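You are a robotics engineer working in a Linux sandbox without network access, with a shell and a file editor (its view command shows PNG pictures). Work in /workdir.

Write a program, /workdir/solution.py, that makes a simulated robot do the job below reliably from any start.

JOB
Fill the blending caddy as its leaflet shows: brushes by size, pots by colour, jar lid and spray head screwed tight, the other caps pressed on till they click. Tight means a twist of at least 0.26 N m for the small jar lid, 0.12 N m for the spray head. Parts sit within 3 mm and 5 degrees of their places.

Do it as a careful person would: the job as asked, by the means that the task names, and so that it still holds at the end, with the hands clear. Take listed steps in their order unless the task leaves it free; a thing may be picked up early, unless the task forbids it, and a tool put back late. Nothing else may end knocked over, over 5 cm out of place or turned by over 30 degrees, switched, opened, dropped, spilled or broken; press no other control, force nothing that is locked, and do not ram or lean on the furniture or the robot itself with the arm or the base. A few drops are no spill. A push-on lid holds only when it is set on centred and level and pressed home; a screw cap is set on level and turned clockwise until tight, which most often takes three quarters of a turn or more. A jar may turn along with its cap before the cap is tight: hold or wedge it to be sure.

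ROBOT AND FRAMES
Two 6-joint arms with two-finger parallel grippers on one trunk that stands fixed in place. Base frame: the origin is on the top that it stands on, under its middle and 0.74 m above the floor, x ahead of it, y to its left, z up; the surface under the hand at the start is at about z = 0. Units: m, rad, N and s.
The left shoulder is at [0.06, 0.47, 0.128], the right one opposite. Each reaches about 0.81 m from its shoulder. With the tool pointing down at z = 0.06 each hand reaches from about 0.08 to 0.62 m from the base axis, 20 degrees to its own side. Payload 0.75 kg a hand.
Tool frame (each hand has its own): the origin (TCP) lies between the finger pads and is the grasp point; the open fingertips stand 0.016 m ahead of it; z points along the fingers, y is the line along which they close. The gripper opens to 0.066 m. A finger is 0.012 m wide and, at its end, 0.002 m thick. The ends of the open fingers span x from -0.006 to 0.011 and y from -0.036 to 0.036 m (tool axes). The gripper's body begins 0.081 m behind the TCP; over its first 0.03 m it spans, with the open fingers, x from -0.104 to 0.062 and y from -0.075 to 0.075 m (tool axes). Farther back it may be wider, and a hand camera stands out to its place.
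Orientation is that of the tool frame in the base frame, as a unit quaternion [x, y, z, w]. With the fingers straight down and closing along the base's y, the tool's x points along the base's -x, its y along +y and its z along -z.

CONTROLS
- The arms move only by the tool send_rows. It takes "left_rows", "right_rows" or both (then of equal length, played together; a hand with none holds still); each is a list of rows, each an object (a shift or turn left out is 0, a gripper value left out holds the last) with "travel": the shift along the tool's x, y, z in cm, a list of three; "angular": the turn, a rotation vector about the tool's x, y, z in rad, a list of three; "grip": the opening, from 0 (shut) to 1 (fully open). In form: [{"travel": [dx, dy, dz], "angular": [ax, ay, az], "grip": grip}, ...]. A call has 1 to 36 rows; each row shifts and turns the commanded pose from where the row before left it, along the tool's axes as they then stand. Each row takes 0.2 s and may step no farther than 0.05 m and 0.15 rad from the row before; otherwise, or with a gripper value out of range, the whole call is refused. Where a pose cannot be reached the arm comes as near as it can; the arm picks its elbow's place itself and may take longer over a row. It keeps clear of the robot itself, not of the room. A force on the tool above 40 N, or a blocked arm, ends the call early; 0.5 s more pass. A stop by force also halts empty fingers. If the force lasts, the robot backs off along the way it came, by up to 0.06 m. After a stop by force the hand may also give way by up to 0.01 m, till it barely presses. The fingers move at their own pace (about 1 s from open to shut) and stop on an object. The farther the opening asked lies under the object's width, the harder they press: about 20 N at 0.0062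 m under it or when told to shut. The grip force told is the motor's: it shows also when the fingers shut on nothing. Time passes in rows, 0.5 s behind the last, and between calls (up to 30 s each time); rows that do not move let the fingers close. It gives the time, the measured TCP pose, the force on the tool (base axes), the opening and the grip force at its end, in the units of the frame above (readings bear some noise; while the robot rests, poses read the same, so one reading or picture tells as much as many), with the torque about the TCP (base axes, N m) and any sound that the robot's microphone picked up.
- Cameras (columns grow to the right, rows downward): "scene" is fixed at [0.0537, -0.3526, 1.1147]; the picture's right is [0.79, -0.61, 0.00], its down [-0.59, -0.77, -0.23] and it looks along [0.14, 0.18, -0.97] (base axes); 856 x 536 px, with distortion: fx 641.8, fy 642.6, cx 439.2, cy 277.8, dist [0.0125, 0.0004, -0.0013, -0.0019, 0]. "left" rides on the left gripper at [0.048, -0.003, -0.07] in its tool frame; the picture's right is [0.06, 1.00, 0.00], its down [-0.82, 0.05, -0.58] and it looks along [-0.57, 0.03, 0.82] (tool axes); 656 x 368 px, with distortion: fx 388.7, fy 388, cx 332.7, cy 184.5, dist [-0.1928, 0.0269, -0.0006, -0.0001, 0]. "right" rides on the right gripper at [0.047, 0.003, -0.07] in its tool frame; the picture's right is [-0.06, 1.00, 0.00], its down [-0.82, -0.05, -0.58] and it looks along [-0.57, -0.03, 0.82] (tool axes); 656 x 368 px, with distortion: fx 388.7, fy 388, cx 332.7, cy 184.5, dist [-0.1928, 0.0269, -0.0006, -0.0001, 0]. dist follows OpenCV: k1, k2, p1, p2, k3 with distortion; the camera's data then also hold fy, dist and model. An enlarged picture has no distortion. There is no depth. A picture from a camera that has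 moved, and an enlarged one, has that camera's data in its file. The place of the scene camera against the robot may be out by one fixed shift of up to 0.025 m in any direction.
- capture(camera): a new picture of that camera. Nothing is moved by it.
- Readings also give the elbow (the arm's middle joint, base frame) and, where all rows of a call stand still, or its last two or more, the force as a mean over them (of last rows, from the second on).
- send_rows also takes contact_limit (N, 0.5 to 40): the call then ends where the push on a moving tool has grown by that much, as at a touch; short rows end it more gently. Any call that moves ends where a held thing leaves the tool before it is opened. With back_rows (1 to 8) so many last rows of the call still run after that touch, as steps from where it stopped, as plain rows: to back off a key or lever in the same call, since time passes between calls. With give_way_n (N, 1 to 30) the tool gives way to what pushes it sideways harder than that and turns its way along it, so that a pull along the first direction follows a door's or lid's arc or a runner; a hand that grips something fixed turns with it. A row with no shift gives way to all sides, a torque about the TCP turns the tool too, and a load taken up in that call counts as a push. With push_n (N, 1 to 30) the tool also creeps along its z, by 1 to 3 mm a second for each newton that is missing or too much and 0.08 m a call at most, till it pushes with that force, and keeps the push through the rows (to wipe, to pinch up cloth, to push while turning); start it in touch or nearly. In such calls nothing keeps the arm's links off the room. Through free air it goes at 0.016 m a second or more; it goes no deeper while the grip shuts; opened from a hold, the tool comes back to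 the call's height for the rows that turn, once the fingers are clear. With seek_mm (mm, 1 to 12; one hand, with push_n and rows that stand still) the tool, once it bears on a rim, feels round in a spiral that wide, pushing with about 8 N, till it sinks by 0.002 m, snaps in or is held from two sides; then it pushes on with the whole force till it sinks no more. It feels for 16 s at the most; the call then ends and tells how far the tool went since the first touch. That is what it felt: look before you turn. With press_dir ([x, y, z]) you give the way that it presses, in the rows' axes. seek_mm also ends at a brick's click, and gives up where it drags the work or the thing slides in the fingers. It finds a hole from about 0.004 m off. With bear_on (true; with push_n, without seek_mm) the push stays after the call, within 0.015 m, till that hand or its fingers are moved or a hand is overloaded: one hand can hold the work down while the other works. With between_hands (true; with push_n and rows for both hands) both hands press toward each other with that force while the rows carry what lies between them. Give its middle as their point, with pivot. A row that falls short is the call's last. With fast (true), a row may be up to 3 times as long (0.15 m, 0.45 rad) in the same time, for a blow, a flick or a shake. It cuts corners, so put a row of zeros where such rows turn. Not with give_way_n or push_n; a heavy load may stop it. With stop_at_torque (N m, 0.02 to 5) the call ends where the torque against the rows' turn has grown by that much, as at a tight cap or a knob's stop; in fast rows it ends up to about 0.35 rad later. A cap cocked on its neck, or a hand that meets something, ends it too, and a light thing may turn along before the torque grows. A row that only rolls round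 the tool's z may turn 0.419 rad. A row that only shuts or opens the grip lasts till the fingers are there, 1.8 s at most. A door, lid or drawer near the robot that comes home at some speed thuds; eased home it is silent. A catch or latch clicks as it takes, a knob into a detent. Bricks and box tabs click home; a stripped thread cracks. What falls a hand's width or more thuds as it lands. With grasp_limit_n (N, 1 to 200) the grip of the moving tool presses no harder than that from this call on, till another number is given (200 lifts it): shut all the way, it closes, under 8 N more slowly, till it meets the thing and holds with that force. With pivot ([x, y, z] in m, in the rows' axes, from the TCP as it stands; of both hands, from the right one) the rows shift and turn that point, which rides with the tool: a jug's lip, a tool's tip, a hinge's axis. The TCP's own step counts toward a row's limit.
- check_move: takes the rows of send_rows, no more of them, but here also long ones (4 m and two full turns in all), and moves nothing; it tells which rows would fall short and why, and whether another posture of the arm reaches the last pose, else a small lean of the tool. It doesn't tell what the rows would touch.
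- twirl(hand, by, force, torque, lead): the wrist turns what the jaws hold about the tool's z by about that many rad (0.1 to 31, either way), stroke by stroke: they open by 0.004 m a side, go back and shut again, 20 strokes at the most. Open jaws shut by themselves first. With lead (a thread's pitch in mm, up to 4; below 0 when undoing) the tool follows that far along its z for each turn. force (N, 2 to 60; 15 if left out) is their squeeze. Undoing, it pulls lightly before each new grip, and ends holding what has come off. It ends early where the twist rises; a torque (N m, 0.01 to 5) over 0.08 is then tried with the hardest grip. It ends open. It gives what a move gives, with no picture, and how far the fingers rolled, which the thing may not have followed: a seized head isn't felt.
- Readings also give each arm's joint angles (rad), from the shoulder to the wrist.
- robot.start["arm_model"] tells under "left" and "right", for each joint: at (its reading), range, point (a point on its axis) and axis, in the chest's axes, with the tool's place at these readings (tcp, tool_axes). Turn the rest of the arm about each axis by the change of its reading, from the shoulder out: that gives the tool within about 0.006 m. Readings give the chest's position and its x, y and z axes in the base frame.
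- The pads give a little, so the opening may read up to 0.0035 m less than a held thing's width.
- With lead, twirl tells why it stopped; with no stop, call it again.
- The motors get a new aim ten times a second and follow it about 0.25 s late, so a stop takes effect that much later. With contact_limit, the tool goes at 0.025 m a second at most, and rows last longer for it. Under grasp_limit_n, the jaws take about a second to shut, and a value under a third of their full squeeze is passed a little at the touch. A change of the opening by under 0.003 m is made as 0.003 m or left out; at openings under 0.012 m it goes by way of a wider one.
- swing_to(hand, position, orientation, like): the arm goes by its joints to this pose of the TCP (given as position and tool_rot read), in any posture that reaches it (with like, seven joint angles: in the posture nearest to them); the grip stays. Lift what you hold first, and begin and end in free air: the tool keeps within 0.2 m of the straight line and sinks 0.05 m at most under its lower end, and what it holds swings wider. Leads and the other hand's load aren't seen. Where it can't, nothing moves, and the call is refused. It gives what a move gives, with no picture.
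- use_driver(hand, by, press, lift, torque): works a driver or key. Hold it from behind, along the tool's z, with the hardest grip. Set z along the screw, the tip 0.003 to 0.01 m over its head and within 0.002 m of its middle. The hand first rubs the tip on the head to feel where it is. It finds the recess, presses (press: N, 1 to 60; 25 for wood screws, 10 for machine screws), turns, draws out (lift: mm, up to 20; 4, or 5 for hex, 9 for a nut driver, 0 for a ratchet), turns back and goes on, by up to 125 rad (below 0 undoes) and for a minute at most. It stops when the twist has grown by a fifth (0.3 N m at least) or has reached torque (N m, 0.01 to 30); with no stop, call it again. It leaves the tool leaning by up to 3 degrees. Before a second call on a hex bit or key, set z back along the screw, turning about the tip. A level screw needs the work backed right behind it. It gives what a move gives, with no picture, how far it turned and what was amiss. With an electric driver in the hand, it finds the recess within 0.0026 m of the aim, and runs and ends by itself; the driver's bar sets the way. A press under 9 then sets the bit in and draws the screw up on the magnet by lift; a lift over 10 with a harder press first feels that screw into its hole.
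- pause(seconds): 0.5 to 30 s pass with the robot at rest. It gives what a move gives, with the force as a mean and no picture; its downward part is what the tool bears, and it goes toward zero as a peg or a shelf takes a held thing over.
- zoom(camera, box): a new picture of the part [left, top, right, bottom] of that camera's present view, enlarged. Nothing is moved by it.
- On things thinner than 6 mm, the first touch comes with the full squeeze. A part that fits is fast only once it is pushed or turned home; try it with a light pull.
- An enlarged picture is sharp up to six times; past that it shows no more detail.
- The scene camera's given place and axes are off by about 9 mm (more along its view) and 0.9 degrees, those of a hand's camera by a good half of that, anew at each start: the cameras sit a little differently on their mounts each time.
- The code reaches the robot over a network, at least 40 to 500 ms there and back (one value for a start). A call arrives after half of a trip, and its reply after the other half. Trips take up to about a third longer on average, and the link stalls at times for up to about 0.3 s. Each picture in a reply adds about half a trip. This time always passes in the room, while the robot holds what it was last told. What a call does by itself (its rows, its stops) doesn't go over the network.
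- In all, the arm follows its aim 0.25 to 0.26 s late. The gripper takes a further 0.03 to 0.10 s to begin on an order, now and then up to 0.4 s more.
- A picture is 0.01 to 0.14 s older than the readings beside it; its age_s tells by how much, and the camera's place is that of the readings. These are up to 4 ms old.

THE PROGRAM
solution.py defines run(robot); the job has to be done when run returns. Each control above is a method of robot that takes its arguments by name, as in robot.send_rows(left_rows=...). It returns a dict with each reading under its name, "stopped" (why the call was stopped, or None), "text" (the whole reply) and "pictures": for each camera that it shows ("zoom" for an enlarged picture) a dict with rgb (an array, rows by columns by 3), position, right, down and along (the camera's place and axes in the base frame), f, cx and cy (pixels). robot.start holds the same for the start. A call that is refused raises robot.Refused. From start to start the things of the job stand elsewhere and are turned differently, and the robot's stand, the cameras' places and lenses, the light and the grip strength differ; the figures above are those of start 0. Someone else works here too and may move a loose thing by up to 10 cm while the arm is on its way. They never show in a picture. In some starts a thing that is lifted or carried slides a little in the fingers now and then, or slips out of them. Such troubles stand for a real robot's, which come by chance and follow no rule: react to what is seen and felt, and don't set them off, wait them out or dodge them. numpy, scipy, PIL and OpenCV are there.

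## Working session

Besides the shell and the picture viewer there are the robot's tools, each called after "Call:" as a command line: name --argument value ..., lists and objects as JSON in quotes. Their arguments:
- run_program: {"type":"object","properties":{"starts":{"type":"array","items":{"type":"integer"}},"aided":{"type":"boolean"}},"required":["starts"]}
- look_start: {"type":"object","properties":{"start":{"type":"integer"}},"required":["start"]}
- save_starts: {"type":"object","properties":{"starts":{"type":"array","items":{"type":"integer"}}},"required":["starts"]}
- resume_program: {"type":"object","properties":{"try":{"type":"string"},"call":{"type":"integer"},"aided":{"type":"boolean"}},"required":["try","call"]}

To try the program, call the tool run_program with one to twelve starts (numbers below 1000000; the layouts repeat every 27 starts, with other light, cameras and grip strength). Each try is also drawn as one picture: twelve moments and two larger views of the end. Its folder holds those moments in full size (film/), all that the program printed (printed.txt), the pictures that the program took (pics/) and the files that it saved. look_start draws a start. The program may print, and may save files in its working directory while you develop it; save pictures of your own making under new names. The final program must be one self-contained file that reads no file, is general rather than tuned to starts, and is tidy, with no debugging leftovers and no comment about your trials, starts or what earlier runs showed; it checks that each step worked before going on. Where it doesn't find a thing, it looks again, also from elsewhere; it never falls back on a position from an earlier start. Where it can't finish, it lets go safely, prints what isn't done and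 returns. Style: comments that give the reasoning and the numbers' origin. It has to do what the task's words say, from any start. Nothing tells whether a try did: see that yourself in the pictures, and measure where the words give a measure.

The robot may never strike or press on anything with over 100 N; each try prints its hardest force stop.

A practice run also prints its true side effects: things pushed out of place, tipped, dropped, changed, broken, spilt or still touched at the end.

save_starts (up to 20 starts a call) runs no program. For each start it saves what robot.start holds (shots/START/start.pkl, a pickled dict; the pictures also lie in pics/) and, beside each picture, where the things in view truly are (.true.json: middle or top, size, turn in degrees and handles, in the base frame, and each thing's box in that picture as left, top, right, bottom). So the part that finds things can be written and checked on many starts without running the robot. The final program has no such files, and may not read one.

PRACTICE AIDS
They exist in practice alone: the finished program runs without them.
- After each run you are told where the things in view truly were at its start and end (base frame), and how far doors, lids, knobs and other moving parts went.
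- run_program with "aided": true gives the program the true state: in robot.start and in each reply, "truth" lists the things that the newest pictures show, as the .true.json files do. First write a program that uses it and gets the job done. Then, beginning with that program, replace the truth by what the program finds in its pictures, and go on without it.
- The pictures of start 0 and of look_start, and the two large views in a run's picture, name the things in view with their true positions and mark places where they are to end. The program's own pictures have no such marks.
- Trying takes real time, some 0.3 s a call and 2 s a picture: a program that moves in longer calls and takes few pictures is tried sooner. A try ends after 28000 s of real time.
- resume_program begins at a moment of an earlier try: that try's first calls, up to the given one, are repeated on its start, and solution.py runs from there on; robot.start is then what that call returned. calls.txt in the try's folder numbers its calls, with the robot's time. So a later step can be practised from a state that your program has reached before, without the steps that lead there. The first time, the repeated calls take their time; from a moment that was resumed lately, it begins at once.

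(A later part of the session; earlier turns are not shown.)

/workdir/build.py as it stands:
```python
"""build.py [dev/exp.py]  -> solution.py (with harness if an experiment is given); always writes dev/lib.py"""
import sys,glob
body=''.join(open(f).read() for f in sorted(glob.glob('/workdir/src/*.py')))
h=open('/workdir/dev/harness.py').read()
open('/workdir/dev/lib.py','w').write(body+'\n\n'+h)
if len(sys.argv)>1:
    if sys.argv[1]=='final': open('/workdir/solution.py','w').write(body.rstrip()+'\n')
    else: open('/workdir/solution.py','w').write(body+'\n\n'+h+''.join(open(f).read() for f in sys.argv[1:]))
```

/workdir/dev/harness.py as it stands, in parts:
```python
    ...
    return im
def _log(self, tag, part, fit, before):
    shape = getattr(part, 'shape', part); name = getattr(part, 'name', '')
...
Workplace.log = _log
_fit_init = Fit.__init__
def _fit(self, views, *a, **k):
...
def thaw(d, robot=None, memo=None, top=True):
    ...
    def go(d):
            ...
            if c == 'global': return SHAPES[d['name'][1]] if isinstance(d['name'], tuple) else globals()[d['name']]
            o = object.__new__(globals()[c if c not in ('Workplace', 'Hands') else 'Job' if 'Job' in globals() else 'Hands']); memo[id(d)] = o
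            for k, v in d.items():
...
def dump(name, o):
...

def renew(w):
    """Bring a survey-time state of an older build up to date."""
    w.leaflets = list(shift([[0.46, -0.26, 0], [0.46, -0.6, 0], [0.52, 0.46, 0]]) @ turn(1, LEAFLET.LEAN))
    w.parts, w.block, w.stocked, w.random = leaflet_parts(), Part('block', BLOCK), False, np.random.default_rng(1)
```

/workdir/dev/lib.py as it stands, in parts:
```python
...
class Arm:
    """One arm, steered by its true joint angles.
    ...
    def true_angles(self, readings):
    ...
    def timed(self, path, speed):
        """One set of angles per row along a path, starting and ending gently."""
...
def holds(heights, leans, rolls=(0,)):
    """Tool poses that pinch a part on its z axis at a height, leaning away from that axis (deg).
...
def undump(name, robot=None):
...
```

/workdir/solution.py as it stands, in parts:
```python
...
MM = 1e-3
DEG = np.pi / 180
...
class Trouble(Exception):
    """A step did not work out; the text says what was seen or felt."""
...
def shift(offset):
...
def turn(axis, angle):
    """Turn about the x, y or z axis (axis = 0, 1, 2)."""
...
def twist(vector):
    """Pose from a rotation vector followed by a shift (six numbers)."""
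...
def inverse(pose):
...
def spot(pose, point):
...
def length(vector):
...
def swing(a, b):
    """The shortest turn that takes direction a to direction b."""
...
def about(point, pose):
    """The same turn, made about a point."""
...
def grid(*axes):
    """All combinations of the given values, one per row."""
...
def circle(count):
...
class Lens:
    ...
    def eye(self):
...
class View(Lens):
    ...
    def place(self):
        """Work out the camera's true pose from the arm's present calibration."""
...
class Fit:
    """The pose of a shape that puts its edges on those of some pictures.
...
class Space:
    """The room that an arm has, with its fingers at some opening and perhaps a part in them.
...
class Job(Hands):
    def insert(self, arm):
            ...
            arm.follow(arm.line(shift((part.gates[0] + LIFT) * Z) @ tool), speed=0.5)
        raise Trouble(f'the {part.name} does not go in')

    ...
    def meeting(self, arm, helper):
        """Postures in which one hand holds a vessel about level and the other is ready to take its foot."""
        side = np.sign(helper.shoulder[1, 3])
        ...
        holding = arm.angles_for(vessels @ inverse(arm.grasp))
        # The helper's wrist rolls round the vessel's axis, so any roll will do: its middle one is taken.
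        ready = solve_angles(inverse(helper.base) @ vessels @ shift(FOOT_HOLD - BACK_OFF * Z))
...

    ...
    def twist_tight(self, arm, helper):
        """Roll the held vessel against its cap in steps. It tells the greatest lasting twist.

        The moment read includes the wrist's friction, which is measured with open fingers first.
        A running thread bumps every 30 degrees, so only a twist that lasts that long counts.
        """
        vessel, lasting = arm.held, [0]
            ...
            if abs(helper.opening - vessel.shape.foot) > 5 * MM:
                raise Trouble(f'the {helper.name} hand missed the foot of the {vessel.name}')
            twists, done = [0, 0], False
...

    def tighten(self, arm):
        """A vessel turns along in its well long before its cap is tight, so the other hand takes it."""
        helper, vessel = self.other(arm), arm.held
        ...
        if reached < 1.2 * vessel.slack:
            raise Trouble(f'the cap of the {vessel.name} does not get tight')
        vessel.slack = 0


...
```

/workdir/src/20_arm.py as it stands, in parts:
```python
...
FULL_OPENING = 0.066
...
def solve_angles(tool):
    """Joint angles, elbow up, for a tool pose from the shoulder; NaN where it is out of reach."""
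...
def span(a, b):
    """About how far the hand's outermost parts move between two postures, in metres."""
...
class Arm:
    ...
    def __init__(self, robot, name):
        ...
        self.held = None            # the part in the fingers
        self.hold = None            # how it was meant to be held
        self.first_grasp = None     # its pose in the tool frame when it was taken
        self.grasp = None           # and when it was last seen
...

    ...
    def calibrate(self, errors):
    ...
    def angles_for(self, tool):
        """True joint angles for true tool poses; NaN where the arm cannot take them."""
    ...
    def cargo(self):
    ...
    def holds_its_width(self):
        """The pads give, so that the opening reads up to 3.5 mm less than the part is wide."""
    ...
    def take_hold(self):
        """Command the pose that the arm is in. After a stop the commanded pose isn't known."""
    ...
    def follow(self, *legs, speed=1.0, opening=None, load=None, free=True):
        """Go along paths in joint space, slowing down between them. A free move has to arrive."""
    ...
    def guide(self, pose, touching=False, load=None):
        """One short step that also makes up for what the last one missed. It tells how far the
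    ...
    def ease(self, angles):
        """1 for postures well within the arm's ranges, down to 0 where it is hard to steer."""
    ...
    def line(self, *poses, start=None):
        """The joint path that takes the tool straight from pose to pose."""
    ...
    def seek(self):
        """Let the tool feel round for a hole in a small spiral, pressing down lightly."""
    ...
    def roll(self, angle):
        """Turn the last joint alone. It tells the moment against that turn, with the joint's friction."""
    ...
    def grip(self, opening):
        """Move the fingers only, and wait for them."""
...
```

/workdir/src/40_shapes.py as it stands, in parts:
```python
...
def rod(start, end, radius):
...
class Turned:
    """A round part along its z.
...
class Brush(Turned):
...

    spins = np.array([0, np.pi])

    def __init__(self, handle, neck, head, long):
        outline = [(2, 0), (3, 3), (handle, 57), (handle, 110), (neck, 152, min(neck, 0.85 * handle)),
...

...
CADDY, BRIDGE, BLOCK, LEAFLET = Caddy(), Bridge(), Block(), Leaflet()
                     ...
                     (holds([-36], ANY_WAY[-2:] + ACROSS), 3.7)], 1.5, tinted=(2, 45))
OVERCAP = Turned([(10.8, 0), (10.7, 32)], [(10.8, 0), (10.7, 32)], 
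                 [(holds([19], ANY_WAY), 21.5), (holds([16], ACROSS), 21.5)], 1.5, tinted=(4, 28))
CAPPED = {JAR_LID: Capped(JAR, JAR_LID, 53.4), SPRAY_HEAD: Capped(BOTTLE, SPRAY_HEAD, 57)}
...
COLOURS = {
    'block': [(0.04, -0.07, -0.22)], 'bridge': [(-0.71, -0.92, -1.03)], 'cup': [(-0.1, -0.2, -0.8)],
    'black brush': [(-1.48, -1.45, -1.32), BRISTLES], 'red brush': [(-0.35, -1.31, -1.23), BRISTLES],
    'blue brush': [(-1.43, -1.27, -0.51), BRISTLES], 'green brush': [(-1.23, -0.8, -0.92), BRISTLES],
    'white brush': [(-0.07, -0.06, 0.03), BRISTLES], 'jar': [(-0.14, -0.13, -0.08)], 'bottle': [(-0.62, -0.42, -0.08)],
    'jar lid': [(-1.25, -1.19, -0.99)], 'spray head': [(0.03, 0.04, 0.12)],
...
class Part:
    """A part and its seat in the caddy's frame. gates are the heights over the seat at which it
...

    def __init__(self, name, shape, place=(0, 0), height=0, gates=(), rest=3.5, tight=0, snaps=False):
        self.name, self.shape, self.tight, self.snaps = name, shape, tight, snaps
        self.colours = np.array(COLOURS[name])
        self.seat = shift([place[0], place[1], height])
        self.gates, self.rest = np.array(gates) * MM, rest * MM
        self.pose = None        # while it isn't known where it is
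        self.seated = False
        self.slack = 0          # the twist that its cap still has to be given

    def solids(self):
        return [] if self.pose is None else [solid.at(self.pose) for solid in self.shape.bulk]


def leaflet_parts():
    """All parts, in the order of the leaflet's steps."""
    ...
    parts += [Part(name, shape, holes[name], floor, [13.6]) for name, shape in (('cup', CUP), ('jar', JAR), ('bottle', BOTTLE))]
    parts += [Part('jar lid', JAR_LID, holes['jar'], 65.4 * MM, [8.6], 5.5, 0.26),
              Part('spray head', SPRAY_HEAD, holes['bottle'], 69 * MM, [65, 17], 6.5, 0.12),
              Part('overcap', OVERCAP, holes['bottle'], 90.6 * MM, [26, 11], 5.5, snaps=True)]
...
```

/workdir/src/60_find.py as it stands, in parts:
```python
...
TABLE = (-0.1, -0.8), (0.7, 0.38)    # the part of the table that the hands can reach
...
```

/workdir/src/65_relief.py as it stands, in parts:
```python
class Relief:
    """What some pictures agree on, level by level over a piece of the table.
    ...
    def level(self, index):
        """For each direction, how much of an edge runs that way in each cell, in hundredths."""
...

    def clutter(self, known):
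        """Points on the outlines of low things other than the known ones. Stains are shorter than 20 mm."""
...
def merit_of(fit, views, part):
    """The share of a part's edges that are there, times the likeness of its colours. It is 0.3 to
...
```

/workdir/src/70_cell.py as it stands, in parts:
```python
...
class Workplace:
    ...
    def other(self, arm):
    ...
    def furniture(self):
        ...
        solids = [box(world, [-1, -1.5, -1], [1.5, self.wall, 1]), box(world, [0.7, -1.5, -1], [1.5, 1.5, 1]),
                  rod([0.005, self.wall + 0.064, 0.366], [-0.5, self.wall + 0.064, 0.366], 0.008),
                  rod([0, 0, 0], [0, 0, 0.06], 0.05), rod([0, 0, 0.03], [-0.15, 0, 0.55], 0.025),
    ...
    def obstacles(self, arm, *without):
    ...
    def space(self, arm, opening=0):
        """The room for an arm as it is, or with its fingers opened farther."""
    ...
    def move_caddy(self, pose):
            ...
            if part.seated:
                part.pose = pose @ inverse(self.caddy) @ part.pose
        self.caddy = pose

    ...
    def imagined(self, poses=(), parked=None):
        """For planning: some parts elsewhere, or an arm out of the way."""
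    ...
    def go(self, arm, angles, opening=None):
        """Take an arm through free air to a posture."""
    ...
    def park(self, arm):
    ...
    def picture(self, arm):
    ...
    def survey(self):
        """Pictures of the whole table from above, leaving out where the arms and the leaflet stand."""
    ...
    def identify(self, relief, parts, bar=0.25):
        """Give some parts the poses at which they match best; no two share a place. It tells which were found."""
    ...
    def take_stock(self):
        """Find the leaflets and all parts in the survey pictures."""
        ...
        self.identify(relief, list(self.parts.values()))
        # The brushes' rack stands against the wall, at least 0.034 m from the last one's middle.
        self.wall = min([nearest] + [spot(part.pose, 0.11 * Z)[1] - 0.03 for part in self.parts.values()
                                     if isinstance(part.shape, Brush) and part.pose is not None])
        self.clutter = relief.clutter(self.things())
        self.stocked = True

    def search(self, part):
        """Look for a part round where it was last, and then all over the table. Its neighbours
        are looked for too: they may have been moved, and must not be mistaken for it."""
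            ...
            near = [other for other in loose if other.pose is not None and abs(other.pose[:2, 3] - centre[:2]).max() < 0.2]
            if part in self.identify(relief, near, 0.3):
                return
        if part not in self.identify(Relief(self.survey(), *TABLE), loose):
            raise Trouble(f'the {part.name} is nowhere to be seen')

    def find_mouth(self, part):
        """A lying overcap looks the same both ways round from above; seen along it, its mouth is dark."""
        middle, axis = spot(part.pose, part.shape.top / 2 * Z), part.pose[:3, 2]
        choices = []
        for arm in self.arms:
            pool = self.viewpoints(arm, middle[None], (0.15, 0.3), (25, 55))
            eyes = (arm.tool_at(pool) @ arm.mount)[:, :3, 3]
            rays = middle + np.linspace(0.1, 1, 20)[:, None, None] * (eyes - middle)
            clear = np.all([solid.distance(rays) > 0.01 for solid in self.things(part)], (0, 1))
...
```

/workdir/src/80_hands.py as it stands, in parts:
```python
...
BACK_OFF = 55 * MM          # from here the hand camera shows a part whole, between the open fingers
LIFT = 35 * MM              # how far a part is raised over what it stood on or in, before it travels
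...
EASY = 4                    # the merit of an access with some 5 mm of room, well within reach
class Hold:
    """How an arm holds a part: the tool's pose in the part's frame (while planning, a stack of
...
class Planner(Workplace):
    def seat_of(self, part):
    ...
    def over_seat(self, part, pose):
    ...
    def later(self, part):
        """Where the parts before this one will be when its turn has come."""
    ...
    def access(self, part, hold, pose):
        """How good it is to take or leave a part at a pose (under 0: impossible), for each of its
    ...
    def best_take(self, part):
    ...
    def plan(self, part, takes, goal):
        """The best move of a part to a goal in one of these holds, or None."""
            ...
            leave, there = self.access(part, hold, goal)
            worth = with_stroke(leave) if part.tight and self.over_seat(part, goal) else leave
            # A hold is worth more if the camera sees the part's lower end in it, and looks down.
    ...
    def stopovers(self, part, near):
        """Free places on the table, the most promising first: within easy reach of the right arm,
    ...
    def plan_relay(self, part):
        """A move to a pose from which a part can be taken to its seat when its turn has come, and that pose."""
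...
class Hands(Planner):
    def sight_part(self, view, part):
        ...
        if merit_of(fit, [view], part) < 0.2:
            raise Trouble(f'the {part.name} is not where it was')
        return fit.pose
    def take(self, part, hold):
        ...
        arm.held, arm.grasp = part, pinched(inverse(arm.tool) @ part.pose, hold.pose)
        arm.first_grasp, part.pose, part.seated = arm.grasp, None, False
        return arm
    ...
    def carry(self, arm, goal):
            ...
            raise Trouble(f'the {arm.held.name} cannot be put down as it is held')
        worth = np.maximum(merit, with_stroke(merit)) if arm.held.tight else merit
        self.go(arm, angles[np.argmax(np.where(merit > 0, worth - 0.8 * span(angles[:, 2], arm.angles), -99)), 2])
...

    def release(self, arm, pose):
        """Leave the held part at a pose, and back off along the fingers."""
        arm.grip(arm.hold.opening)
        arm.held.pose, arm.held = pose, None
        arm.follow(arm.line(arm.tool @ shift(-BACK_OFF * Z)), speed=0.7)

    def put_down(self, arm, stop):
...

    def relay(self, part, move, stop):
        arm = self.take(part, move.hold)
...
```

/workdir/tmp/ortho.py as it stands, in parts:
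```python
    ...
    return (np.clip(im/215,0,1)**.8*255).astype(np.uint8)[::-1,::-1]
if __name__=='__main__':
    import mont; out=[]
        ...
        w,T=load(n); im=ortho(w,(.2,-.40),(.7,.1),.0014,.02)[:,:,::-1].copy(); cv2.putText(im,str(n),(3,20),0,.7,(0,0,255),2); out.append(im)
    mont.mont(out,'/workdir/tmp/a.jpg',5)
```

```bash
cd /workdir && cp -r src tmp/src_c8a && python3 - <<'EOF'
import re
def sub(path, old, new, count=1):
    s=open(path).read()
    assert s.count(old)>=1, (path, old)
    open(path,'w').write(s.replace(old,new) if count==0 else s.replace(old,new,count))

# --- parts
sub('src/40_shapes.py','''    def __init__(self, name, shape, place=(0, 0), height=0, gates=(), rest=3.5, tight=0, snaps=False):
        self.name, self.shape, self.tight, self.snaps = name, shape, tight, snaps
        self.colours = np.array(COLOURS[name])
        self.seat = shift([place[0], place[1], height])
        self.gates, self.rest = np.array(gates) * MM, rest * MM
        self.pose = None        # while it isn't known where it is
        self.seated = False
        self.slack = 0          # the twist that its cap still has to be given

    def solids(self):
        return [] if self.pose is None else [solid.at(self.pose) for solid in self.shape.bulk]
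''','''    def __init__(self, name, shape, place=(0, 0), height=0, gates=(), rest=3.5, vessel=None, tight=0, snaps=False):
        self.name, self.shape, self.colours = name, shape, np.array(COLOURS[name])
        self.seat = shift([place[0], place[1], height])
        self.gates, self.rest = np.array(gates) * MM, rest * MM
        self.vessel = vessel    # the name of what it still has to be screwed on
        self.tight = tight      # the twist that it still has to be given (N m)
        self.snaps = snaps      # whether it still has to click
        self.pose = None        # where it was last, unless it is in a hand
        self.lost = True        # whether it has to be looked for
        self.seated = False

    def solids(self):
        return [] if self.pose is None else [solid.at(self.pose) for solid in self.shape.bulk]

    def join(self, vessel):
        """Once its thread has taken, a cap and its vessel are one part."""
        self.name, self.shape, self.vessel = 'closed ' + vessel.name, CAPPED[self.shape], None
        self.colours = np.vstack([self.colours, vessel.colours])
        self.seat, self.gates, self.rest = vessel.seat, vessel.gates, vessel.rest
''')
sub('src/40_shapes.py',"[8.6], 5.5, 0.26)","[8.6], 5.5, 'jar', 0.26)")
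sub('src/40_shapes.py',"[65, 17], 6.5, 0.12)","[65, 17], 6.5, 'bottle', 0.12)")
sub('src/40_shapes.py','''    spins = np.array([0, np.pi])
''','''    spins = np.array([0, np.pi])
    rests = Turned.rests[:0]    # flat on the table it is too low for the fingers
''')
sub('src/40_shapes.py',"(10.7, 32)], \n","(10.7, 32)],\n")
sub('src/20_arm.py','''        self.hold = None            # how it was meant to be held
''','''        self.hold = None            # how it is meant to be held, while the fingers are at it
        self.origin = None          # where it was taken from
''')
sub('src/70_cell.py',"                    part.pose = pose\n                    found.append(part)","                    part.pose, part.lost = pose, False\n                    found.append(part)")
sub('src/80_hands.py',"if part.tight and self.over_seat","if part.vessel and self.over_seat")
sub('src/80_hands.py',"if arm.held.tight else merit","if arm.held.vessel else merit")
sub('src/80_hands.py','''            raise Trouble(f'the {part.name} is not where it was')''','''            part.lost = True
            raise Trouble(f'the {part.name} is not where it was')''')
sub('src/80_hands.py',"arm.first_grasp, part.pose, part.seated = arm.grasp, None, False","arm.first_grasp, arm.origin, part.pose = arm.grasp, part.pose, None")
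sub('src/80_hands.py','''    def release(self, arm, pose):
        """Leave the held part at a pose, and back off along the fingers."""
        arm.grip(arm.hold.opening)
        arm.held.pose, arm.held = pose, None
        arm.follow(arm.line(arm.tool @ shift(-BACK_OFF * Z)), speed=0.7)
''','''    def back_off(self, arm):
        """Open the fingers and draw them back, as far as there is room."""
        arm.grip(arm.hold.opening)
        arm.hold = None
        tools = arm.tool @ shift(-np.linspace(0, BACK_OFF, 12)[:, None] * Z)
        room = self.space(arm).room(arm.angles_for(tools), floor=False)
        count = np.cumprod(room > np.clip(room[0], -0.02, 0) - 3 * MM).sum()
        if count > 1:
            arm.follow(arm.line(tools[count - 1]), speed=0.7)

    def release(self, arm, pose):
        arm.held.pose, arm.held = pose, None
        self.back_off(arm)
''')
sub('src/80_hands.py','''    def relay(self, part, move, stop):''','''    def set_aside(self, arm):
        """Put the held part on the table, or failing that, back where it came from."""
        part, hold = arm.held, arm.hold.at(inverse(arm.grasp))
        stops = (stop for place in self.stopovers(part, arm) for stop in place @ part.shape.rests)
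        self.put_down(arm, next((stop for stop in stops if self.access(part, hold, stop)[0].max() > 0), arm.origin))

    def relay(self, part, move, stop):''')
s=open('src/80_hands.py').read().rstrip('\n')+'\n\n\n'; open('src/80_hands.py','w').write(s)
EOF
cat > src/90_job.py <<'EOF'
# ------------------------------------------------------------------------------------------------
# Seating parts, pressing caps on and screwing them tight
# ------------------------------------------------------------------------------------------------

# Where to try next, around the aim, if a part has landed on a rim. Holes are 1 mm wider than parts.
NUDGES = np.vstack([0 * Z, 0 * Z, 1.3 * MM * circle(5)[[0, 2, 4, 1, 3]], 2.6 * MM * circle(7)[[0, 3, 6, 2, 5, 1, 4]]])
FOOT_HOLD = 4 * MM * Z     # the TCP on a vessel's axis when the fingertips reach 20 mm up from its foot
ROLL = 130 * DEG           # one stroke of the wrist


def downward(force):
    return np.r_[-force * Z, 0, 0, 0]


def clicked(arm):
    return 'snap' in arm.heard or 'click' in arm.heard


class Fitter(Hands):

    def aim(self, arm):
        """One picture shows the held part and the caddy. It gives the tool pose for the seat."""
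        view = self.picture(arm)
        self.sight_held(arm, view)
        return self.tool_for(arm, self.sight_caddy(arm, view) @ arm.held.seat)

    def press(self, arm, tool):
        """Push a cap down, harder and harder, till it clicks. That takes 8 to 12 N if it is centred."""
        for force in (8, 13, 18):
            if not clicked(arm):
                arm.guide(shift((arm.tool - tool)[2, 3] * Z) @ tool, touching=True, load=downward(force))
        arm.guide(shift((arm.tool - tool)[2, 3] * Z) @ tool, touching=True)
        arm.held.snaps = not clicked(arm)

    def settle(self, arm, tool, touch):
        """Lower the held part till it rests, and tell whether it is in."""
        part = arm.held
        height = self.descend(arm, tool, touch)
        if part.snaps and height < part.gates[-1] + 3 * MM:
            self.press(arm, tool)
            return not part.snaps
        return height < part.rest

    def insert(self, arm):
        """Lower the held part through its gates. If it lands on a rim, raise it, look again and aim a little aside."""
        part, arm.heard = arm.held, ''
        slender = isinstance(part.shape, Brush)
        early, late = (4 * MM, 7 * MM) if slender else (MM, 3 * MM)    # a brush's length is seen less exactly
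        for nudge in NUDGES:
            tool = shift(nudge) @ self.aim(arm)
            if all(self.descend(arm, tool, gate + early, gate - late) < gate - late for gate in part.gates[:-1]):
                if self.settle(arm, tool, part.gates[-1] + early):
                    return
                if not slender and (arm.tool - tool)[2, 3] < part.gates[-1] + 3 * MM:
                    # Feeling round for the way in overshoots about as far as it had to go.
                    arm.seek()
                    tool = shift((arm.tool - tool)[:3, 3] * [0.5, 0.5, 0]) @ tool
                    if self.settle(arm, tool, (arm.tool - tool)[2, 3]):
                        return
            arm.follow(arm.line(shift((part.gates[0] + LIFT) * Z) @ tool), speed=0.5)
        raise Trouble(f'the {part.name} does not go in')

    def run_down(self, arm, vessel):
        """Turn a cap clockwise on a vessel in its well, pressing lightly, stroke by stroke."""
        cap, base = arm.held, arm.tool
        centre, middle = (base @ arm.grasp)[:3, 3], 24
        turns = np.arange(-middle, middle + 1) * 5 * DEG
        angles = arm.angles_for(about(centre, turn(2, turns)) @ base)
        opening = arm.hold.width + 10 * MM
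        free = Space(arm, self.obstacles(arm, vessel), opening).room(angles) > 4 * MM
        smooth = abs(np.diff(angles, axis=0)).max(1) < 0.3
        first = middle + int(np.cumprod(free[middle + 1:] & smooth[middle:]).sum())
        last = middle - int(np.cumprod(free[middle - 1::-1] & smooth[middle - 1::-1]).sum())
        if first - last < 4:
            raise Trouble(f'there is no room to turn the {cap.name}')
        at, turned, sunk = middle, 0, 0

        def poses(indices):
            return shift(sunk * Z) @ about(centre, turn(2, turns[indices])) @ base

        # By 330 degrees the thread has surely taken, and the vessel begins to turn along.
        while turned < 330 * DEG:
            if at > last:
                arm.follow(arm.line(*poses(np.arange(at, last - 1, -1))), speed=0.5, free=False, load=downward(7))
                turned, sunk = turned + turns[at] - turns[last], (arm.tool - base)[2, 3]
                arm.guide(poses(last), touching=True)
            at = first if turned < 330 * DEG else middle
            arm.grip(opening)
            arm.follow(arm.line(*poses(np.arange(last, at + 1))))
            arm.guide(poses(at))
            arm.guide(poses(at))
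            arm.grip(0)
            if not arm.holds_its_width():
                raise Trouble(f'the fingers lost the {cap.name}')

    def screw(self, arm):
        """Run a cap down and lift it. If its vessel comes along, the thread has taken."""
        cap, vessel = arm.held, self.parts[arm.held.vessel]
        self.run_down(arm, vessel)
        arm.follow(arm.line(shift((vessel.gates[0] + LIFT) * Z) @ arm.tool), speed=0.5)
        view, lower = self.picture(arm), shift(-CAPPED[cap.shape].height * Z)
        hanging, standing = (Fit([view], vessel.shape, pose, [0.03, 0.03, 1e-4, 2 * MM, 2 * MM, 3 * MM], (8, 5, 3, 2),
                                 blockers=[solid.corners for solid in arm.cargo()])
                             for pose in (arm.tool @ arm.grasp @ lower, vessel.pose))
        if standing.share > max(hanging.share + 0.15, 0.5):
            raise Trouble(f'the thread of the {cap.name} has not taken')
        cap.join(self.parts.pop(vessel.name))
        arm.hold, arm.origin = arm.hold.at(inverse(lower) @ arm.hold.pose), vessel.pose
        arm.first_grasp = arm.grasp = arm.grasp @ lower
        self.sight_held(arm, view)

    def meeting(self, arm, helper):
        """Postures in which one hand holds a vessel about level and the other is ready to take its foot."""
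        side = np.sign(helper.shoulder[1, 3])
        x, y, z, yaw, tilt, spin = grid([0.3, 0.36, 0.42], [-0.04, 0.04], [0.26, 0.33], [-20, 0, 20],
                                        [80, 90, 100], np.arange(12) * 30).T
        vessels = shift(np.c_[x, y, z]) @ turn(2, yaw * DEG) @ turn(0, side * tilt * DEG) @ turn(2, spin * DEG)
        holding = arm.angles_for(vessels @ inverse(arm.grasp))
        # The helper's wrist rolls round the vessel's axis, so any roll will do to begin with.
        ready = solve_angles(inverse(helper.base) @ vessels @ shift(FOOT_HOLD - BACK_OFF * Z))
        ready[:, 5] = -ROLL / 2
        with self.imagined(parked=helper):
            room = self.space(arm).room(holding)
        with self.imagined(parked=arm):
            stroke = ready[:, None] + np.linspace(0, ROLL, 5)[:, None] * np.eye(6)[5]
            room = np.minimum(room, self.space(helper, FULL_OPENING).room(stroke).min(1))
        merit = np.where(room > 0.015, arm.ease(holding) + helper.ease(ready) + np.minimum(ready[:, 4], 0.8)
                         - 0.5 * span(holding, arm.angles), -9)
        best = merit.argmax()
        if merit[best] == -9:
            raise Trouble('there is no room for the hands to meet')
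        return holding[best], ready[best]

    def sight_foot(self, helper, vessel, pose):
        """The two arms disagree by up to 5 mm, so the helper looks for itself."""
        fit = Fit([self.picture(helper)], vessel.shape, pose, [0.004, 0.004, 1e-4, 3 * MM, 3 * MM, 2 * MM],
                  (25, 14, 9, 5, 3, 2))
        return fit.pose if fit.share > 0.4 else pose

    def centre_on_foot(self, helper, pose):
        """Put the open fingers round the foot of a vessel, along its axis."""
        now = helper.tool
        tool = shift(spot(pose, FOOT_HOLD) - now[:3, 3]) @ about(now[:3, 3], swing(now[:3, 2], pose[:3, 2])) @ now
        tool = tool @ shift(-MM * X)    # a little toward the middle of the pads
        if length((tool - now)[:3, 3]) > 0.02:
            helper.follow(helper.line(tool @ shift(-0.03 * Z), tool @ shift(-6 * MM * Z)), speed=0.7)
            helper.guide(tool @ shift(-3 * MM * Z))
        helper.guide(tool)
        helper.guide(tool)

    def twist_tight(self, arm, helper):
        """Roll the held vessel against its cap in steps. It tells the greatest lasting twist.

        The moment read includes the wrist's friction, which is measured with open fingers first.
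        A running thread bumps every 30 degrees, so only a twist that lasts that long counts.
        """
        vessel, lasting = arm.held, [0]
        pose = self.sight_foot(helper, vessel, arm.tool @ arm.grasp)
        helper.hold = Hold(helper, None, vessel.shape.foot, FULL_OPENING)
        self.centre_on_foot(helper, pose)
        for _ in range(6):
            pose = self.sight_foot(helper, vessel, pose)
            self.centre_on_foot(helper, pose)
            friction = np.mean([helper.roll(0.06) for _ in range(3)][1:])
            helper.grip(0)
            if not helper.holds_its_width():
                raise Trouble(f'the {helper.name} hand missed the foot of the {vessel.name}')
            twists, done = [0, 0], False
            while helper.readings[5] < ROLL / 2 and not done:
                twists.append(helper.roll(0.13) - friction)
                lasting.append(max(np.median(twists[-4:]), min(twists[-2:]) - 0.05))
                # From about 0.15 N m over the twist asked, the cap rolls out of the other hand.
                done = lasting[-1] > vessel.tight + 0.09 or np.sum(np.array(lasting) > vessel.tight + 0.04) > 5
            helper.roll(-0.03)
            if done:
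                break
            helper.grip(FULL_OPENING)
            helper.roll(-ROLL / 2 - helper.readings[5])
        self.back_off(helper)
        return max(lasting)

    def tighten(self, arm):
        """A vessel turns along in its well long before its cap is tight, so the other hand takes it."""
        helper, vessel = self.other(arm), arm.held
        holding, ready = self.meeting(arm, helper)
        self.go(arm, holding)
        self.go(helper, ready, FULL_OPENING)
        # The twist read is up to a fifth too high.
        if self.twist_tight(arm, helper) < 1.2 * vessel.tight:
            raise Trouble(f'the {vessel.name} does not get tight')
        vessel.tight = 0
        self.park(helper)


# ------------------------------------------------------------------------------------------------
# The job
# ------------------------------------------------------------------------------------------------

ATTEMPTS = 6


class Job(Fitter):

    def is_home(self, part):
        """Whether a part is done with and in its seat, as near as a picture tells (about 2 mm)."""
        off = inverse(self.seat_of(part)) @ part.pose
        return not part.tight and not part.snaps and length(off[:3, 3]) < 6 * MM and off[2, 2] > np.cos(8 * DEG)

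    def sight_seated(self, arm, part):
        """Look whether a part has stayed in its seat as the fingers left it."""
        view = self.picture(arm)
        fit = Fit([view], part.shape, part.pose, [0.02, 0.02, 0.05, 2 * MM, 2 * MM, MM], (10, 6, 3, 2),
                  blockers=self.blockers(part))
        part.pose = fit.pose
        if merit_of(fit, [view], part) < 0.2 or not self.is_home(part):
            part.lost = True
            raise Trouble(f'the {part.name} is not seen in its seat')

    def install(self, part):
        if not self.is_home(part):
            arm = self.fetch(part)
            # A cap that is on its neck already may be half fast, and isn't pulled off again.
            if not (part.vessel or part.snaps) or not self.over_seat(part, arm.origin):
                self.lift(arm)
                if part.tight and not part.vessel:
                    self.tighten(arm)
                self.carry(arm, self.seat_of(part))
            self.insert(arm)
            if part.vessel:
                self.screw(arm)
                self.tighten(arm)
                self.carry(arm, self.seat_of(part))
                self.insert(arm)
            self.release(arm, self.seat_of(part))
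            self.sight_seated(arm, part)
        part.seated = True

    def stage(self, part):
        """The brushes will stand 0.2 m high. What they would cut off is moved out beforehand."""
        with self.imagined(self.later(part)):
            late = self.best_take(part)
        if late < EASY and self.best_take(part) > late + 0.3:
            self.relay(part, *self.plan_relay(part))

    def recover(self):
        """After trouble, find out what the hands hold, and free them."""
        for arm in self.arms:
            if arm.hold is not None:
                arm.take_hold()
            if arm.held is not None and not arm.holds_its_width():
                part, pose = arm.held, arm.tool @ arm.grasp
                part.pose = pose if self.over_seat(part, pose) else shift(pose[:3, 3] * [1, 1, 0]) @ part.shape.attitudes[0]
                part.lost, arm.held = True, None
            if arm.held is None and arm.hold is not None:
                self.back_off(arm)
        for arm in self.arms:
            if arm.held is not None:
                with contextlib.suppress(Trouble):
                    self.lift(arm)
                self.park(self.other(arm))
                self.set_aside(arm)

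    def persist(self, step, part):
        """Do a step with a part, and begin it anew after trouble."""
        for _ in range(ATTEMPTS):
            try:
                self.recover()
                if part.lost:
                    self.search(part)
                return step(part)
            except (Trouble, self.robot.Refused) as trouble:
                print(f'Trouble: {trouble}.')
        raise Trouble(f'{ATTEMPTS} attempts with the {part.name} have failed')

    def prepare(self):
        self.calibrate()
        self.take_stock()
        for part in self.parts.values():
            if part.lost:
                self.search(part)
        self.find_mouth(self.parts['overcap'])

    def fill(self):
        for step in (self.stage, self.install):
            for part in list(self.parts.values()):
                if not part.seated:
                    self.persist(step, part)

    def withdraw(self):
        """Leave nothing in the hands, and both of them clear."""
        for step in (self.recover, self.recover, lambda: self.park(self.left), lambda: self.park(self.right)):
            with contextlib.suppress(Trouble, self.robot.Refused):
                step()


def run(robot):
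    job = Job(robot)
    try:
        job.prepare()
        job.fill()
    except (Trouble, robot.Refused) as trouble:
        print(f'Giving up: {trouble}.')
    job.withdraw()
    missing = [part.name for part in job.parts.values() if not part.seated]
    print('Not done: ' + ', '.join(missing) + '.' if missing else 'The caddy is filled.')
EOF
python3 build.py; cp solution.py tmp/solution_old.py
```

```text
(no output)
```

```bash
cd /workdir && python3 - <<'EOF'
def sub(path, old, new):
    s=open(path).read()
    assert s.count(old)==1, (path, old, s.count(old))
    open(path,'w').write(s.replace(old,new))
sub('src/70_cell.py','''            if part in self.identify(relief, near, 0.3):
                return
        if part not in self.identify(Relief(self.survey(), *TABLE), loose):
            raise Trouble(f'the {part.name} is nowhere to be seen')

    def find_mouth(self, part):
        """A lying overcap looks the same both ways round from above; seen along it, its mouth is dark."""
''','''            self.identify(relief, near, 0.3)
        if part.lost:
            self.identify(Relief(self.survey(), *TABLE), loose)
        self.find_mouth()
        if part.lost:
            raise Trouble(f'the {part.name} is nowhere to be seen')

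    def find_mouth(self):
        """A lying overcap looks the same both ways round from above; seen along it, its mouth is dark."""
        part = self.parts['overcap']
        if part.lost or part.seated:
            return
''')
sub('src/70_cell.py','''        self.stocked = True

''','''        self.stocked = True
        self.find_mouth()

''')
sub('src/90_job.py',"        self.find_mouth(self.parts['overcap'])\n","")
sub('src/90_job.py',"if late < EASY and self.best_take(part) > late + 0.3:","if len(part.shape.rests) and late < EASY and self.best_take(part) > late + 0.3:")
h=open('dev/harness.py').read()
a=h.index('def _log(self'); b=h.index('_fit_init = Fit.__init__')
h=h[:a]+h[b:]
h=h.replace("o = object.__new__(globals()[c if c not in ('Workplace', 'Hands') else 'Job' if 'Job' in globals() else 'Hands'])","o = object.__new__(globals()[c if c not in ('Workplace', 'Hands') else 'Job'])")
h=h[:h.index('def renew(w)')]+'''def renew(w):
    """Bring a survey-time state of an older build up to date."""
    w.leaflets = list(shift([[0.46, -0.26, 0], [0.46, -0.6, 0], [0.52, 0.46, 0]]) @ turn(1, LEAFLET.LEAN))
    w.parts, w.block, w.stocked, w.random = leaflet_parts(), Part('block', BLOCK), False, np.random.default_rng(1)
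    w.clutter = None
    for a in w.arms: a.heard, a.first_grasp, a.origin, a.hold = '', None, None, None
'''
open('dev/harness.py','w').write(h)
EOF
python3 build.py
cat > tmp/mkstock.py <<'EOF'
# take_stock on the dataset, kept without pictures -> data/sN.pkl
from ortho import *
Workplace.find_mouth=lambda self: None
for n in map(int,sys.argv[1:]):
    w,T=load(n); t=time.time(); w.take_stock(); w.views=[]; w.sightings=[]; del w.random
    dump(f'/workdir/data/s{n}.pkl',w); print(n,f'{time.time()-t:.0f}s',[p.name for p in w.parts.values() if p.lost],len(w.clutter),round(w.wall,3),flush=True)
EOF
cd tmp; export OMP_NUM_THREADS=1; (python3 mkstock.py $(seq 0 13) > m1.txt 2>&1 &  python3 mkstock.py $(seq 14 26) > m2.txt 2>&1; wait); cat m1.txt m2.txt
```

```text
0 17s [] 4924 -0.651
1 18s [] 5576 -0.651
2 18s [] 5282 -0.615
3 17s [] 5569 -0.615
4 18s [] 5694 -0.651
5 18s [] 5125 -0.615
6 17s [] 6204 -0.709
7 16s [] 5876 -0.657
8 17s [] 7110 -0.743
9 17s [] 6150 -0.66
10 16s [] 6329 -0.704
11 17s [] 5547 -0.649
12 17s [] 5003 -0.615
13 17s [] 6208 -0.717
14 17s [] 5890 -0.662
15 17s [] 6072 -0.654
16 17s [] 5161 -0.615
17 17s [] 5669 -0.655
18 18s [] 6239 -0.699
19 18s [] 6066 -0.7
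20 17s [] 6802 -0.691
21 17s [] 5611 -0.642
22 16s [] 6583 -0.659
23 17s [] 7050 -0.767
24 17s [] 5190 -0.658
25 17s [] 5004 -0.615
26 16s [] 6823 -0.71
```

```bash
cd /workdir/tmp && cat > t13.py <<'EOF'
from ortho import *
import mont
out=[]
for n in map(int,sys.argv[1:]):
    w,T=load(n); s=undump(f'/workdir/data/s{n}.pkl'); step=.002
    im=ortho(w,TABLE[0],TABLE[1],step,.0)[:,:,::-1].copy()
    def px(p): return (int((TABLE[1][1]-p[1])/step), int((TABLE[1][0]-p[0])/step))
    for p in s.clutter: cv2.circle(im,px(p),0,(0,0,255),-1)
    for name in ('overcap',):
        for k,pl in enumerate(s.stopovers(s.parts[name],s.right)): cv2.putText(im,str(k),px(pl[:3,3]),0,.4,(0,160,0),1); cv2.circle(im,px(pl[:3,3]),2,(0,160,0),-1)
    cv2.putText(im,str(n),(3,20),0,.7,(0,0,255),2); out.append(im)
mont.mont(out,'/workdir/tmp/a.jpg',2)
EOF
OMP_NUM_THREADS=1 python3 t13.py 1 8 13 20
```

```text
(no output)
```

View /workdir/tmp/a.jpg

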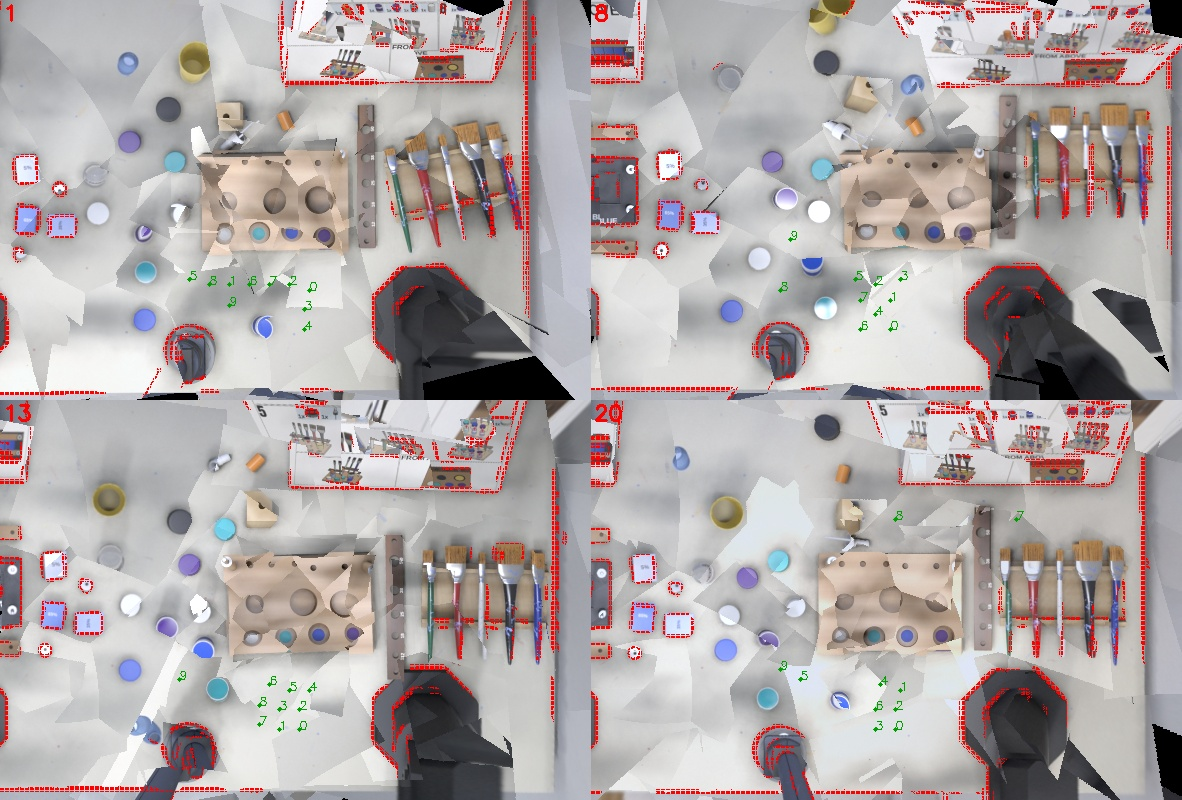

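```bash
cd /workdir/tmp && cat > dry.py <<'EOF'
from ortho import *
import lib
class Fake:
    class Refused(Exception): pass
STATE={}
def put(arm,angles):
    r=angles-arm.offsets
    for _ in range(3): r=r+angles-arm.true_angles(r)
    arm.readings=r; arm.goal=angles
def follow(self,*legs,speed=1.,opening=None,load=None,free=True):
    STATE['t']+=.2*sum(len(self.timed(l,speed)) for l in legs)+.7; put(self,legs[-1][-1])
    if opening is not None: self.opening=opening
def guide(self,pose,touching=False,load=None):
    a=self.angles_for(pose)
    if np.isnan(a).any(): raise Trouble('end of reach')
    put(self,a); return 0
def grip(self,o): self.opening=o if o else self.hold.width-.001
Arm.follow,Arm.guide,Arm.grip,Arm.take_hold=follow,guide,grip,lambda s:None
def roll(self,a): self.readings=self.readings+a*np.eye(6)[5]; return 0
Arm.roll=roll
def lean(h): return np.degrees(np.arctan2(-h.pose[2,0],-h.pose[2,2]))
class Dry(Job):
    def picture(self,arm): return None
    def sight_part(self,v,part): return part.pose
    def sight_held(self,arm,v): pass
    def sight_caddy(self,arm,v): return self.caddy
    def sight_seated(self,arm,part): pass
    def sight_foot(self,h,v,p): return p
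    def search(self,part): part.lost=False
    def descend(self,arm,tool,touch,passed=-np.inf):
        h=max(passed-.001,0); arm.guide(shift(h*Z)@tool); return h
    def press(self,arm,tool): arm.held.snaps=False
    def twist_tight(self,arm,helper):
        helper.hold=Hold(helper,None,arm.held.shape.foot,FULL_OPENING); self.centre_on_foot(helper,arm.tool@arm.grasp); self.back_off(helper); return 1
    def screw(self,arm):
        cap,vessel=arm.held,self.parts[arm.held.vessel]; self.run_down(arm,vessel)
        arm.follow(arm.line(shift((vessel.gates[0]+LIFT)*Z)@arm.tool)); lower=shift(-CAPPED[cap.shape].height*Z)
        cap.join(self.parts.pop(vessel.name)); arm.hold,arm.origin=arm.hold.at(inverse(lower)@arm.hold.pose),vessel.pose; arm.first_grasp=arm.grasp=arm.grasp@lower
    def take(self,part,hold):
        arm=super().take(part,hold); r=Space(arm,self.obstacles(arm,part),hold.opening).room(arm.angles,floor=False)
        self.note_=f'{part.name}:{arm.name[0]}{lean(hold):.0f}'+('g' if hold.gap<.005 else '')+(f'w{hold.width*1e3:.0f}' if hold.width!=part.shape.holds[0][1] else '')+(f'({r*1e3:.0f})' if r<.005 else ''); self.flag=r<.005
        return arm
    def release(self,arm,pose):
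        part=arm.held; r=Space(arm,self.obstacles(arm,part),arm.hold.opening).room(arm.angles,floor=False); e=arm.ease(arm.angles); seat=self.over_seat(part,pose)
        if self.flag or not seat or r<.005 or e<.5 or VERB: OUT.append(self.note_+('' if seat else '>S')+(f'[{r*1e3:.0f}]' if r<.005 else '')+(f'e{e:.1f}' if e<.5 else ''))
        super().release(arm,pose)
VERB='-v' in sys.argv
def state(n):
    w=undump(f'/workdir/data/s{n}.pkl',Fake); w.__class__=Dry; w.random=np.random.default_rng(1); STATE['t']=0
    return w
if __name__=='__main__':
  for n in map(int,[a for a in sys.argv[1:] if a!='-v']):
    w=state(n); OUT=[]; t=time.time(); lib.print=lambda s:OUT.append('!'+s) if '!'+s not in OUT else None
    try: w.fill()
    except Trouble as e: OUT.append('FAIL')
    except Exception: traceback.print_exc()
    print(n,f'cpu {time.time()-t:.0f} mv {STATE["t"]:.0f}',' '.join(OUT),flush=True)
else: OUT=[]
EOF
export OMP_NUM_THREADS=1; python3 dry.py -v 0
```

```text
0 cpu 16 mv 87 spray head:r-80>S overcap:r-80>S bridge:r-15(4) black brush:r-75 red brush:r-75Traceback (most recent call last):
  File "/workdir/dev/lib.py", line 2343, in persist
    return step(part)
  File "/workdir/dev/lib.py", line 2294, in install
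    arm = self.fetch(part)
  File "/workdir/dev/lib.py", line 2062, in fetch
    relay = self.plan_relay(part)
  File "/workdir/dev/lib.py", line 1894, in plan_relay
    raise Trouble(f'neither hand can get at the {part.name}')
lib.Trouble: neither hand can get at the blue brush

During handling of the above exception, another exception occurred:

Traceback (most recent call last):
  File "/workdir/tmp/dry.py", line 54, in <module>
    try: w.fill()
         ~~~~~~^^
  File "/workdir/dev/lib.py", line 2359, in fill
    self.persist(step, part)
    ~~~~~~~~~~~~^^^^^^^^^^^^
  File "/workdir/dev/lib.py", line 2344, in persist
    except (Trouble, self.robot.Refused) as trouble:
                     ^^^^^^^^^^^^^^^^^^
AttributeError: 'NoneType' object has no attribute 'Refused'
```

```bash
cd /workdir/tmp && sed -i 's/w.__class__=Dry;/w.__class__=Dry; w.robot=Fake;/' dry.py && cat > t14.py <<'EOF'
from ortho import *
for n in map(int,sys.argv[1:]):
    w,T=load(n); s=undump(f'/workdir/data/s{n}.pkl'); r=Relief(w.views,(0,-.86),(.5,-.55)); M=r.MARGIN
    last=min(spot(p.pose,.11*Z)[1] for p in s.parts.values() if isinstance(p.shape,Brush))
    out=[]
    for lv in (0,):
        prof=r.level(lv)[0][M:-M,M:-M].mean(0); ys=r.plan.cells[0,:,1]
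        pk=[i for i in range(1,len(prof)-1) if prof[i]>=prof[i-1] and prof[i]>prof[i+1] and prof[i]>10]
        out.append(' '.join(f'{ys[i]:.3f}:{prof[i]:.0f}' for i in pk))
    print(n,f'last {last:.3f}',' | '.join(out),flush=True)
EOF
export OMP_NUM_THREADS=1; (python3 t14.py $(seq 0 13) > m1.txt 2>&1 &  python3 t14.py $(seq 14 26) > m2.txt 2>&1; wait); cat m1.txt m2.txt
```

```text
0 last -0.621 -0.693:13 -0.678:39 -0.625:10 -0.573:11
1 last -0.621 -0.693:10 -0.675:39
2 last -0.571 -0.655:12 -0.648:12 -0.630:57
3 last -0.577 -0.648:15 -0.630:47
4 last -0.621 -0.700:11 -0.693:12 -0.678:47
5 last -0.567 -0.645:12 -0.640:13 -0.628:44 -0.585:12
6 last -0.679 -0.728:35 -0.680:11 -0.625:10 -0.575:15
7 last -0.627 -0.703:12 -0.678:51
8 last -0.713 -0.780:26 -0.625:12 -0.613:13
9 last -0.630 -0.693:12 -0.680:43 -0.653:11
10 last -0.674 -0.745:14 -0.730:39 -0.680:13
11 last -0.619 -0.680:42 -0.623:12
12 last -0.577 -0.643:16 -0.625:39
13 last -0.687 -0.738:22 -0.730:35 -0.688:10 -0.585:18
14 last -0.632 -0.693:11 -0.678:33
15 last -0.624 -0.678:35
16 last -0.582 -0.655:10 -0.645:14 -0.628:54 -0.580:11
17 last -0.625 -0.688:25 -0.675:37
18 last -0.669 -0.730:39 -0.668:10 -0.565:14
19 last -0.670 -0.743:11 -0.725:31 -0.575:11 -0.570:11 -0.565:12
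20 last -0.661 -0.725:29 -0.560:13
21 last -0.612 -0.673:21
22 last -0.629 -0.693:10 -0.680:40
23 last -0.737 -0.780:11 -0.638:12
24 last -0.628 -0.693:13 -0.678:49 -0.633:12 -0.575:14
25 last -0.573 -0.643:15 -0.628:46 -0.573:13
26 last -0.680 -0.728:39 -0.590:11 -0.578:14 -0.573:13
```

```bash
cd /workdir && cat > tmp/sub.py <<'EOF'
def sub(path, old, new):
    path='/workdir/'+path; s=open(path).read()
    assert s.count(old)==1, (path, old, s.count(old))
    open(path,'w').write(s.replace(old,new))
EOF
cd tmp && python3 - <<'EOF'
from sub import sub
sub('src/65_relief.py','''    def clutter(self, known):''','''    def wall(self, beyond):
        """The y of the wall's foot: the clearest long edge beyond some y, or that y if there is none."""
        ahead = self.level(0)[0, self.MARGIN:-self.MARGIN, self.MARGIN:-self.MARGIN].mean(0)
        ys = self.plan.cells[0, :, 1]
        return ys[np.argmax(ahead * (ys < beyond))] if np.any(ahead[ys < beyond] > 14) else beyond

    def clutter(self, known):''')
sub('src/70_cell.py','''        # The brushes' rack stands against the wall, at least 0.034 m from the last one's middle.
        self.wall = min([nearest] + [spot(part.pose, 0.11 * Z)[1] - 0.03 for part in self.parts.values()
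                                     if isinstance(part.shape, Brush) and part.pose is not None])
''','''        # The brushes' rack stands by the wall, the last one's middle at least 0.035 m from it.
        self.wall = relief.wall(min([nearest] + [spot(part.pose, 0.11 * Z)[1] - 0.035 for part in self.parts.values()
                                                 if isinstance(part.shape, Brush) and not part.lost]))
''')
sub('src/70_cell.py','rod([0.005, self.wall + 0.064, 0.366], [-0.5, self.wall + 0.064, 0.366], 0.008)','rod([0.005, self.wall + 0.07, 0.366], [-0.5, self.wall + 0.07, 0.366], 0.01)')
EOF
cd .. && python3 build.py; cd tmp; export OMP_NUM_THREADS=1; (python3 mkstock.py $(seq 0 13) > m1.txt 2>&1 &  python3 mkstock.py $(seq 14 26) > m2.txt 2>&1; wait); cat m1.txt m2.txt | awk '{printf "%s:%s ",$1,$NF}'
```

```text
0:-0.678 1:-0.675 2:-0.63 3:-0.63 4:-0.678 5:-0.628 6:-0.728 7:-0.678 8:-0.78 9:-0.68 10:-0.73 11:-0.68 12:-0.625 13:-0.73 14:-0.675 15:-0.678 16:-0.628 17:-0.673 18:-0.73 19:-0.725 20:-0.728 21:-0.67 22:-0.68 23:-0.772 24:-0.678 25:-0.628 26:-0.728 
```

```bash
cd /workdir/tmp; export OMP_NUM_THREADS=1; (timeout 560 python3 dry.py $(seq 0 6) > m1.txt 2>&1 &  timeout 560 python3 dry.py $(seq 7 13) > m2.txt 2>&1; wait); cat m1.txt m2.txt
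```

```text
0 cpu 31 mv 516 spray head:r-80>S overcap:r-80>S bridge:r-15(4) jar lid:l-10>S
1 cpu 33 mv 571 spray head:r-110w4>S overcap:r-80>S bridge:r-15(3) black brush:r-55e0.4 cup:l-40>S jar lid:l-20>S spray head:r-80>Se0.4
2 cpu 29 mv 550 overcap:r-80g>S bridge:r0(3) spray head:l-90w4>S
3 cpu 35 mv 540 spray head:r-80>S overcap:r-80(5)>S
4 cpu 37 mv 591 spray head:r-120w4>S overcap:r-80>S bridge:r-15(2) cup:l-20>S jar lid:l-10>S purple pot:l-10>S
5 cpu 8 mv 25 overcap:r-80>S !Trouble: neither hand can get at the bridge. FAIL
6 cpu 36 mv 538 bottle:r-40>S overcap:r-80>S cup:l-10>S spray head:r-30(3) purple lid:l-20>S
7 cpu 40 mv 601 overcap:r-110>S cup:l-30>S jar lid:l-10>S spray head:l-100w4>S purple pot:l-10>S
8 cpu 59 mv 597 cup:r-40>S jar lid:r-20>S spray head:r-100w4(5)>S overcap:r-80>S bridge:r-30g(3) black brush:r-55e0.1 cup:r-20>S cup:r-10e0.4 jar:l-20>S jar lid:r-20>S overcap:r-70(5) purple pot:r-10>S purple pot:r10e0.3 blue pot:r-20>S
9 cpu 11 mv 20 !Trouble: there is no way to bring the black brush within reach. FAIL
10 cpu 45 mv 542 cup:r-40>S spray head:r-100>Se0.3 overcap:r-80>S bridge:r-30(1) black brush:r-55e0.1 purple pot:r-20>S purple pot:r10e0.5
11 cpu 33 mv 552 spray head:r-110w4>S overcap:r-80>S cup:l-30>S jar lid:l-30>S spray head:r70(5)
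12 cpu 71 mv 535 black brush:r-65(5) jar:l-30[3] bottle:l-10>S jar lid:l-10>S spray head:r80(1) teal pot:l-30[5] white lid:l-10>S
13 cpu 47 mv 588 overcap:r80g>S black brush:r-55e0.1 cup:l-10>S spray head:l120w4>S purple pot:r-10>S purple pot:r10e0.5 teal lid:l-30>S
```

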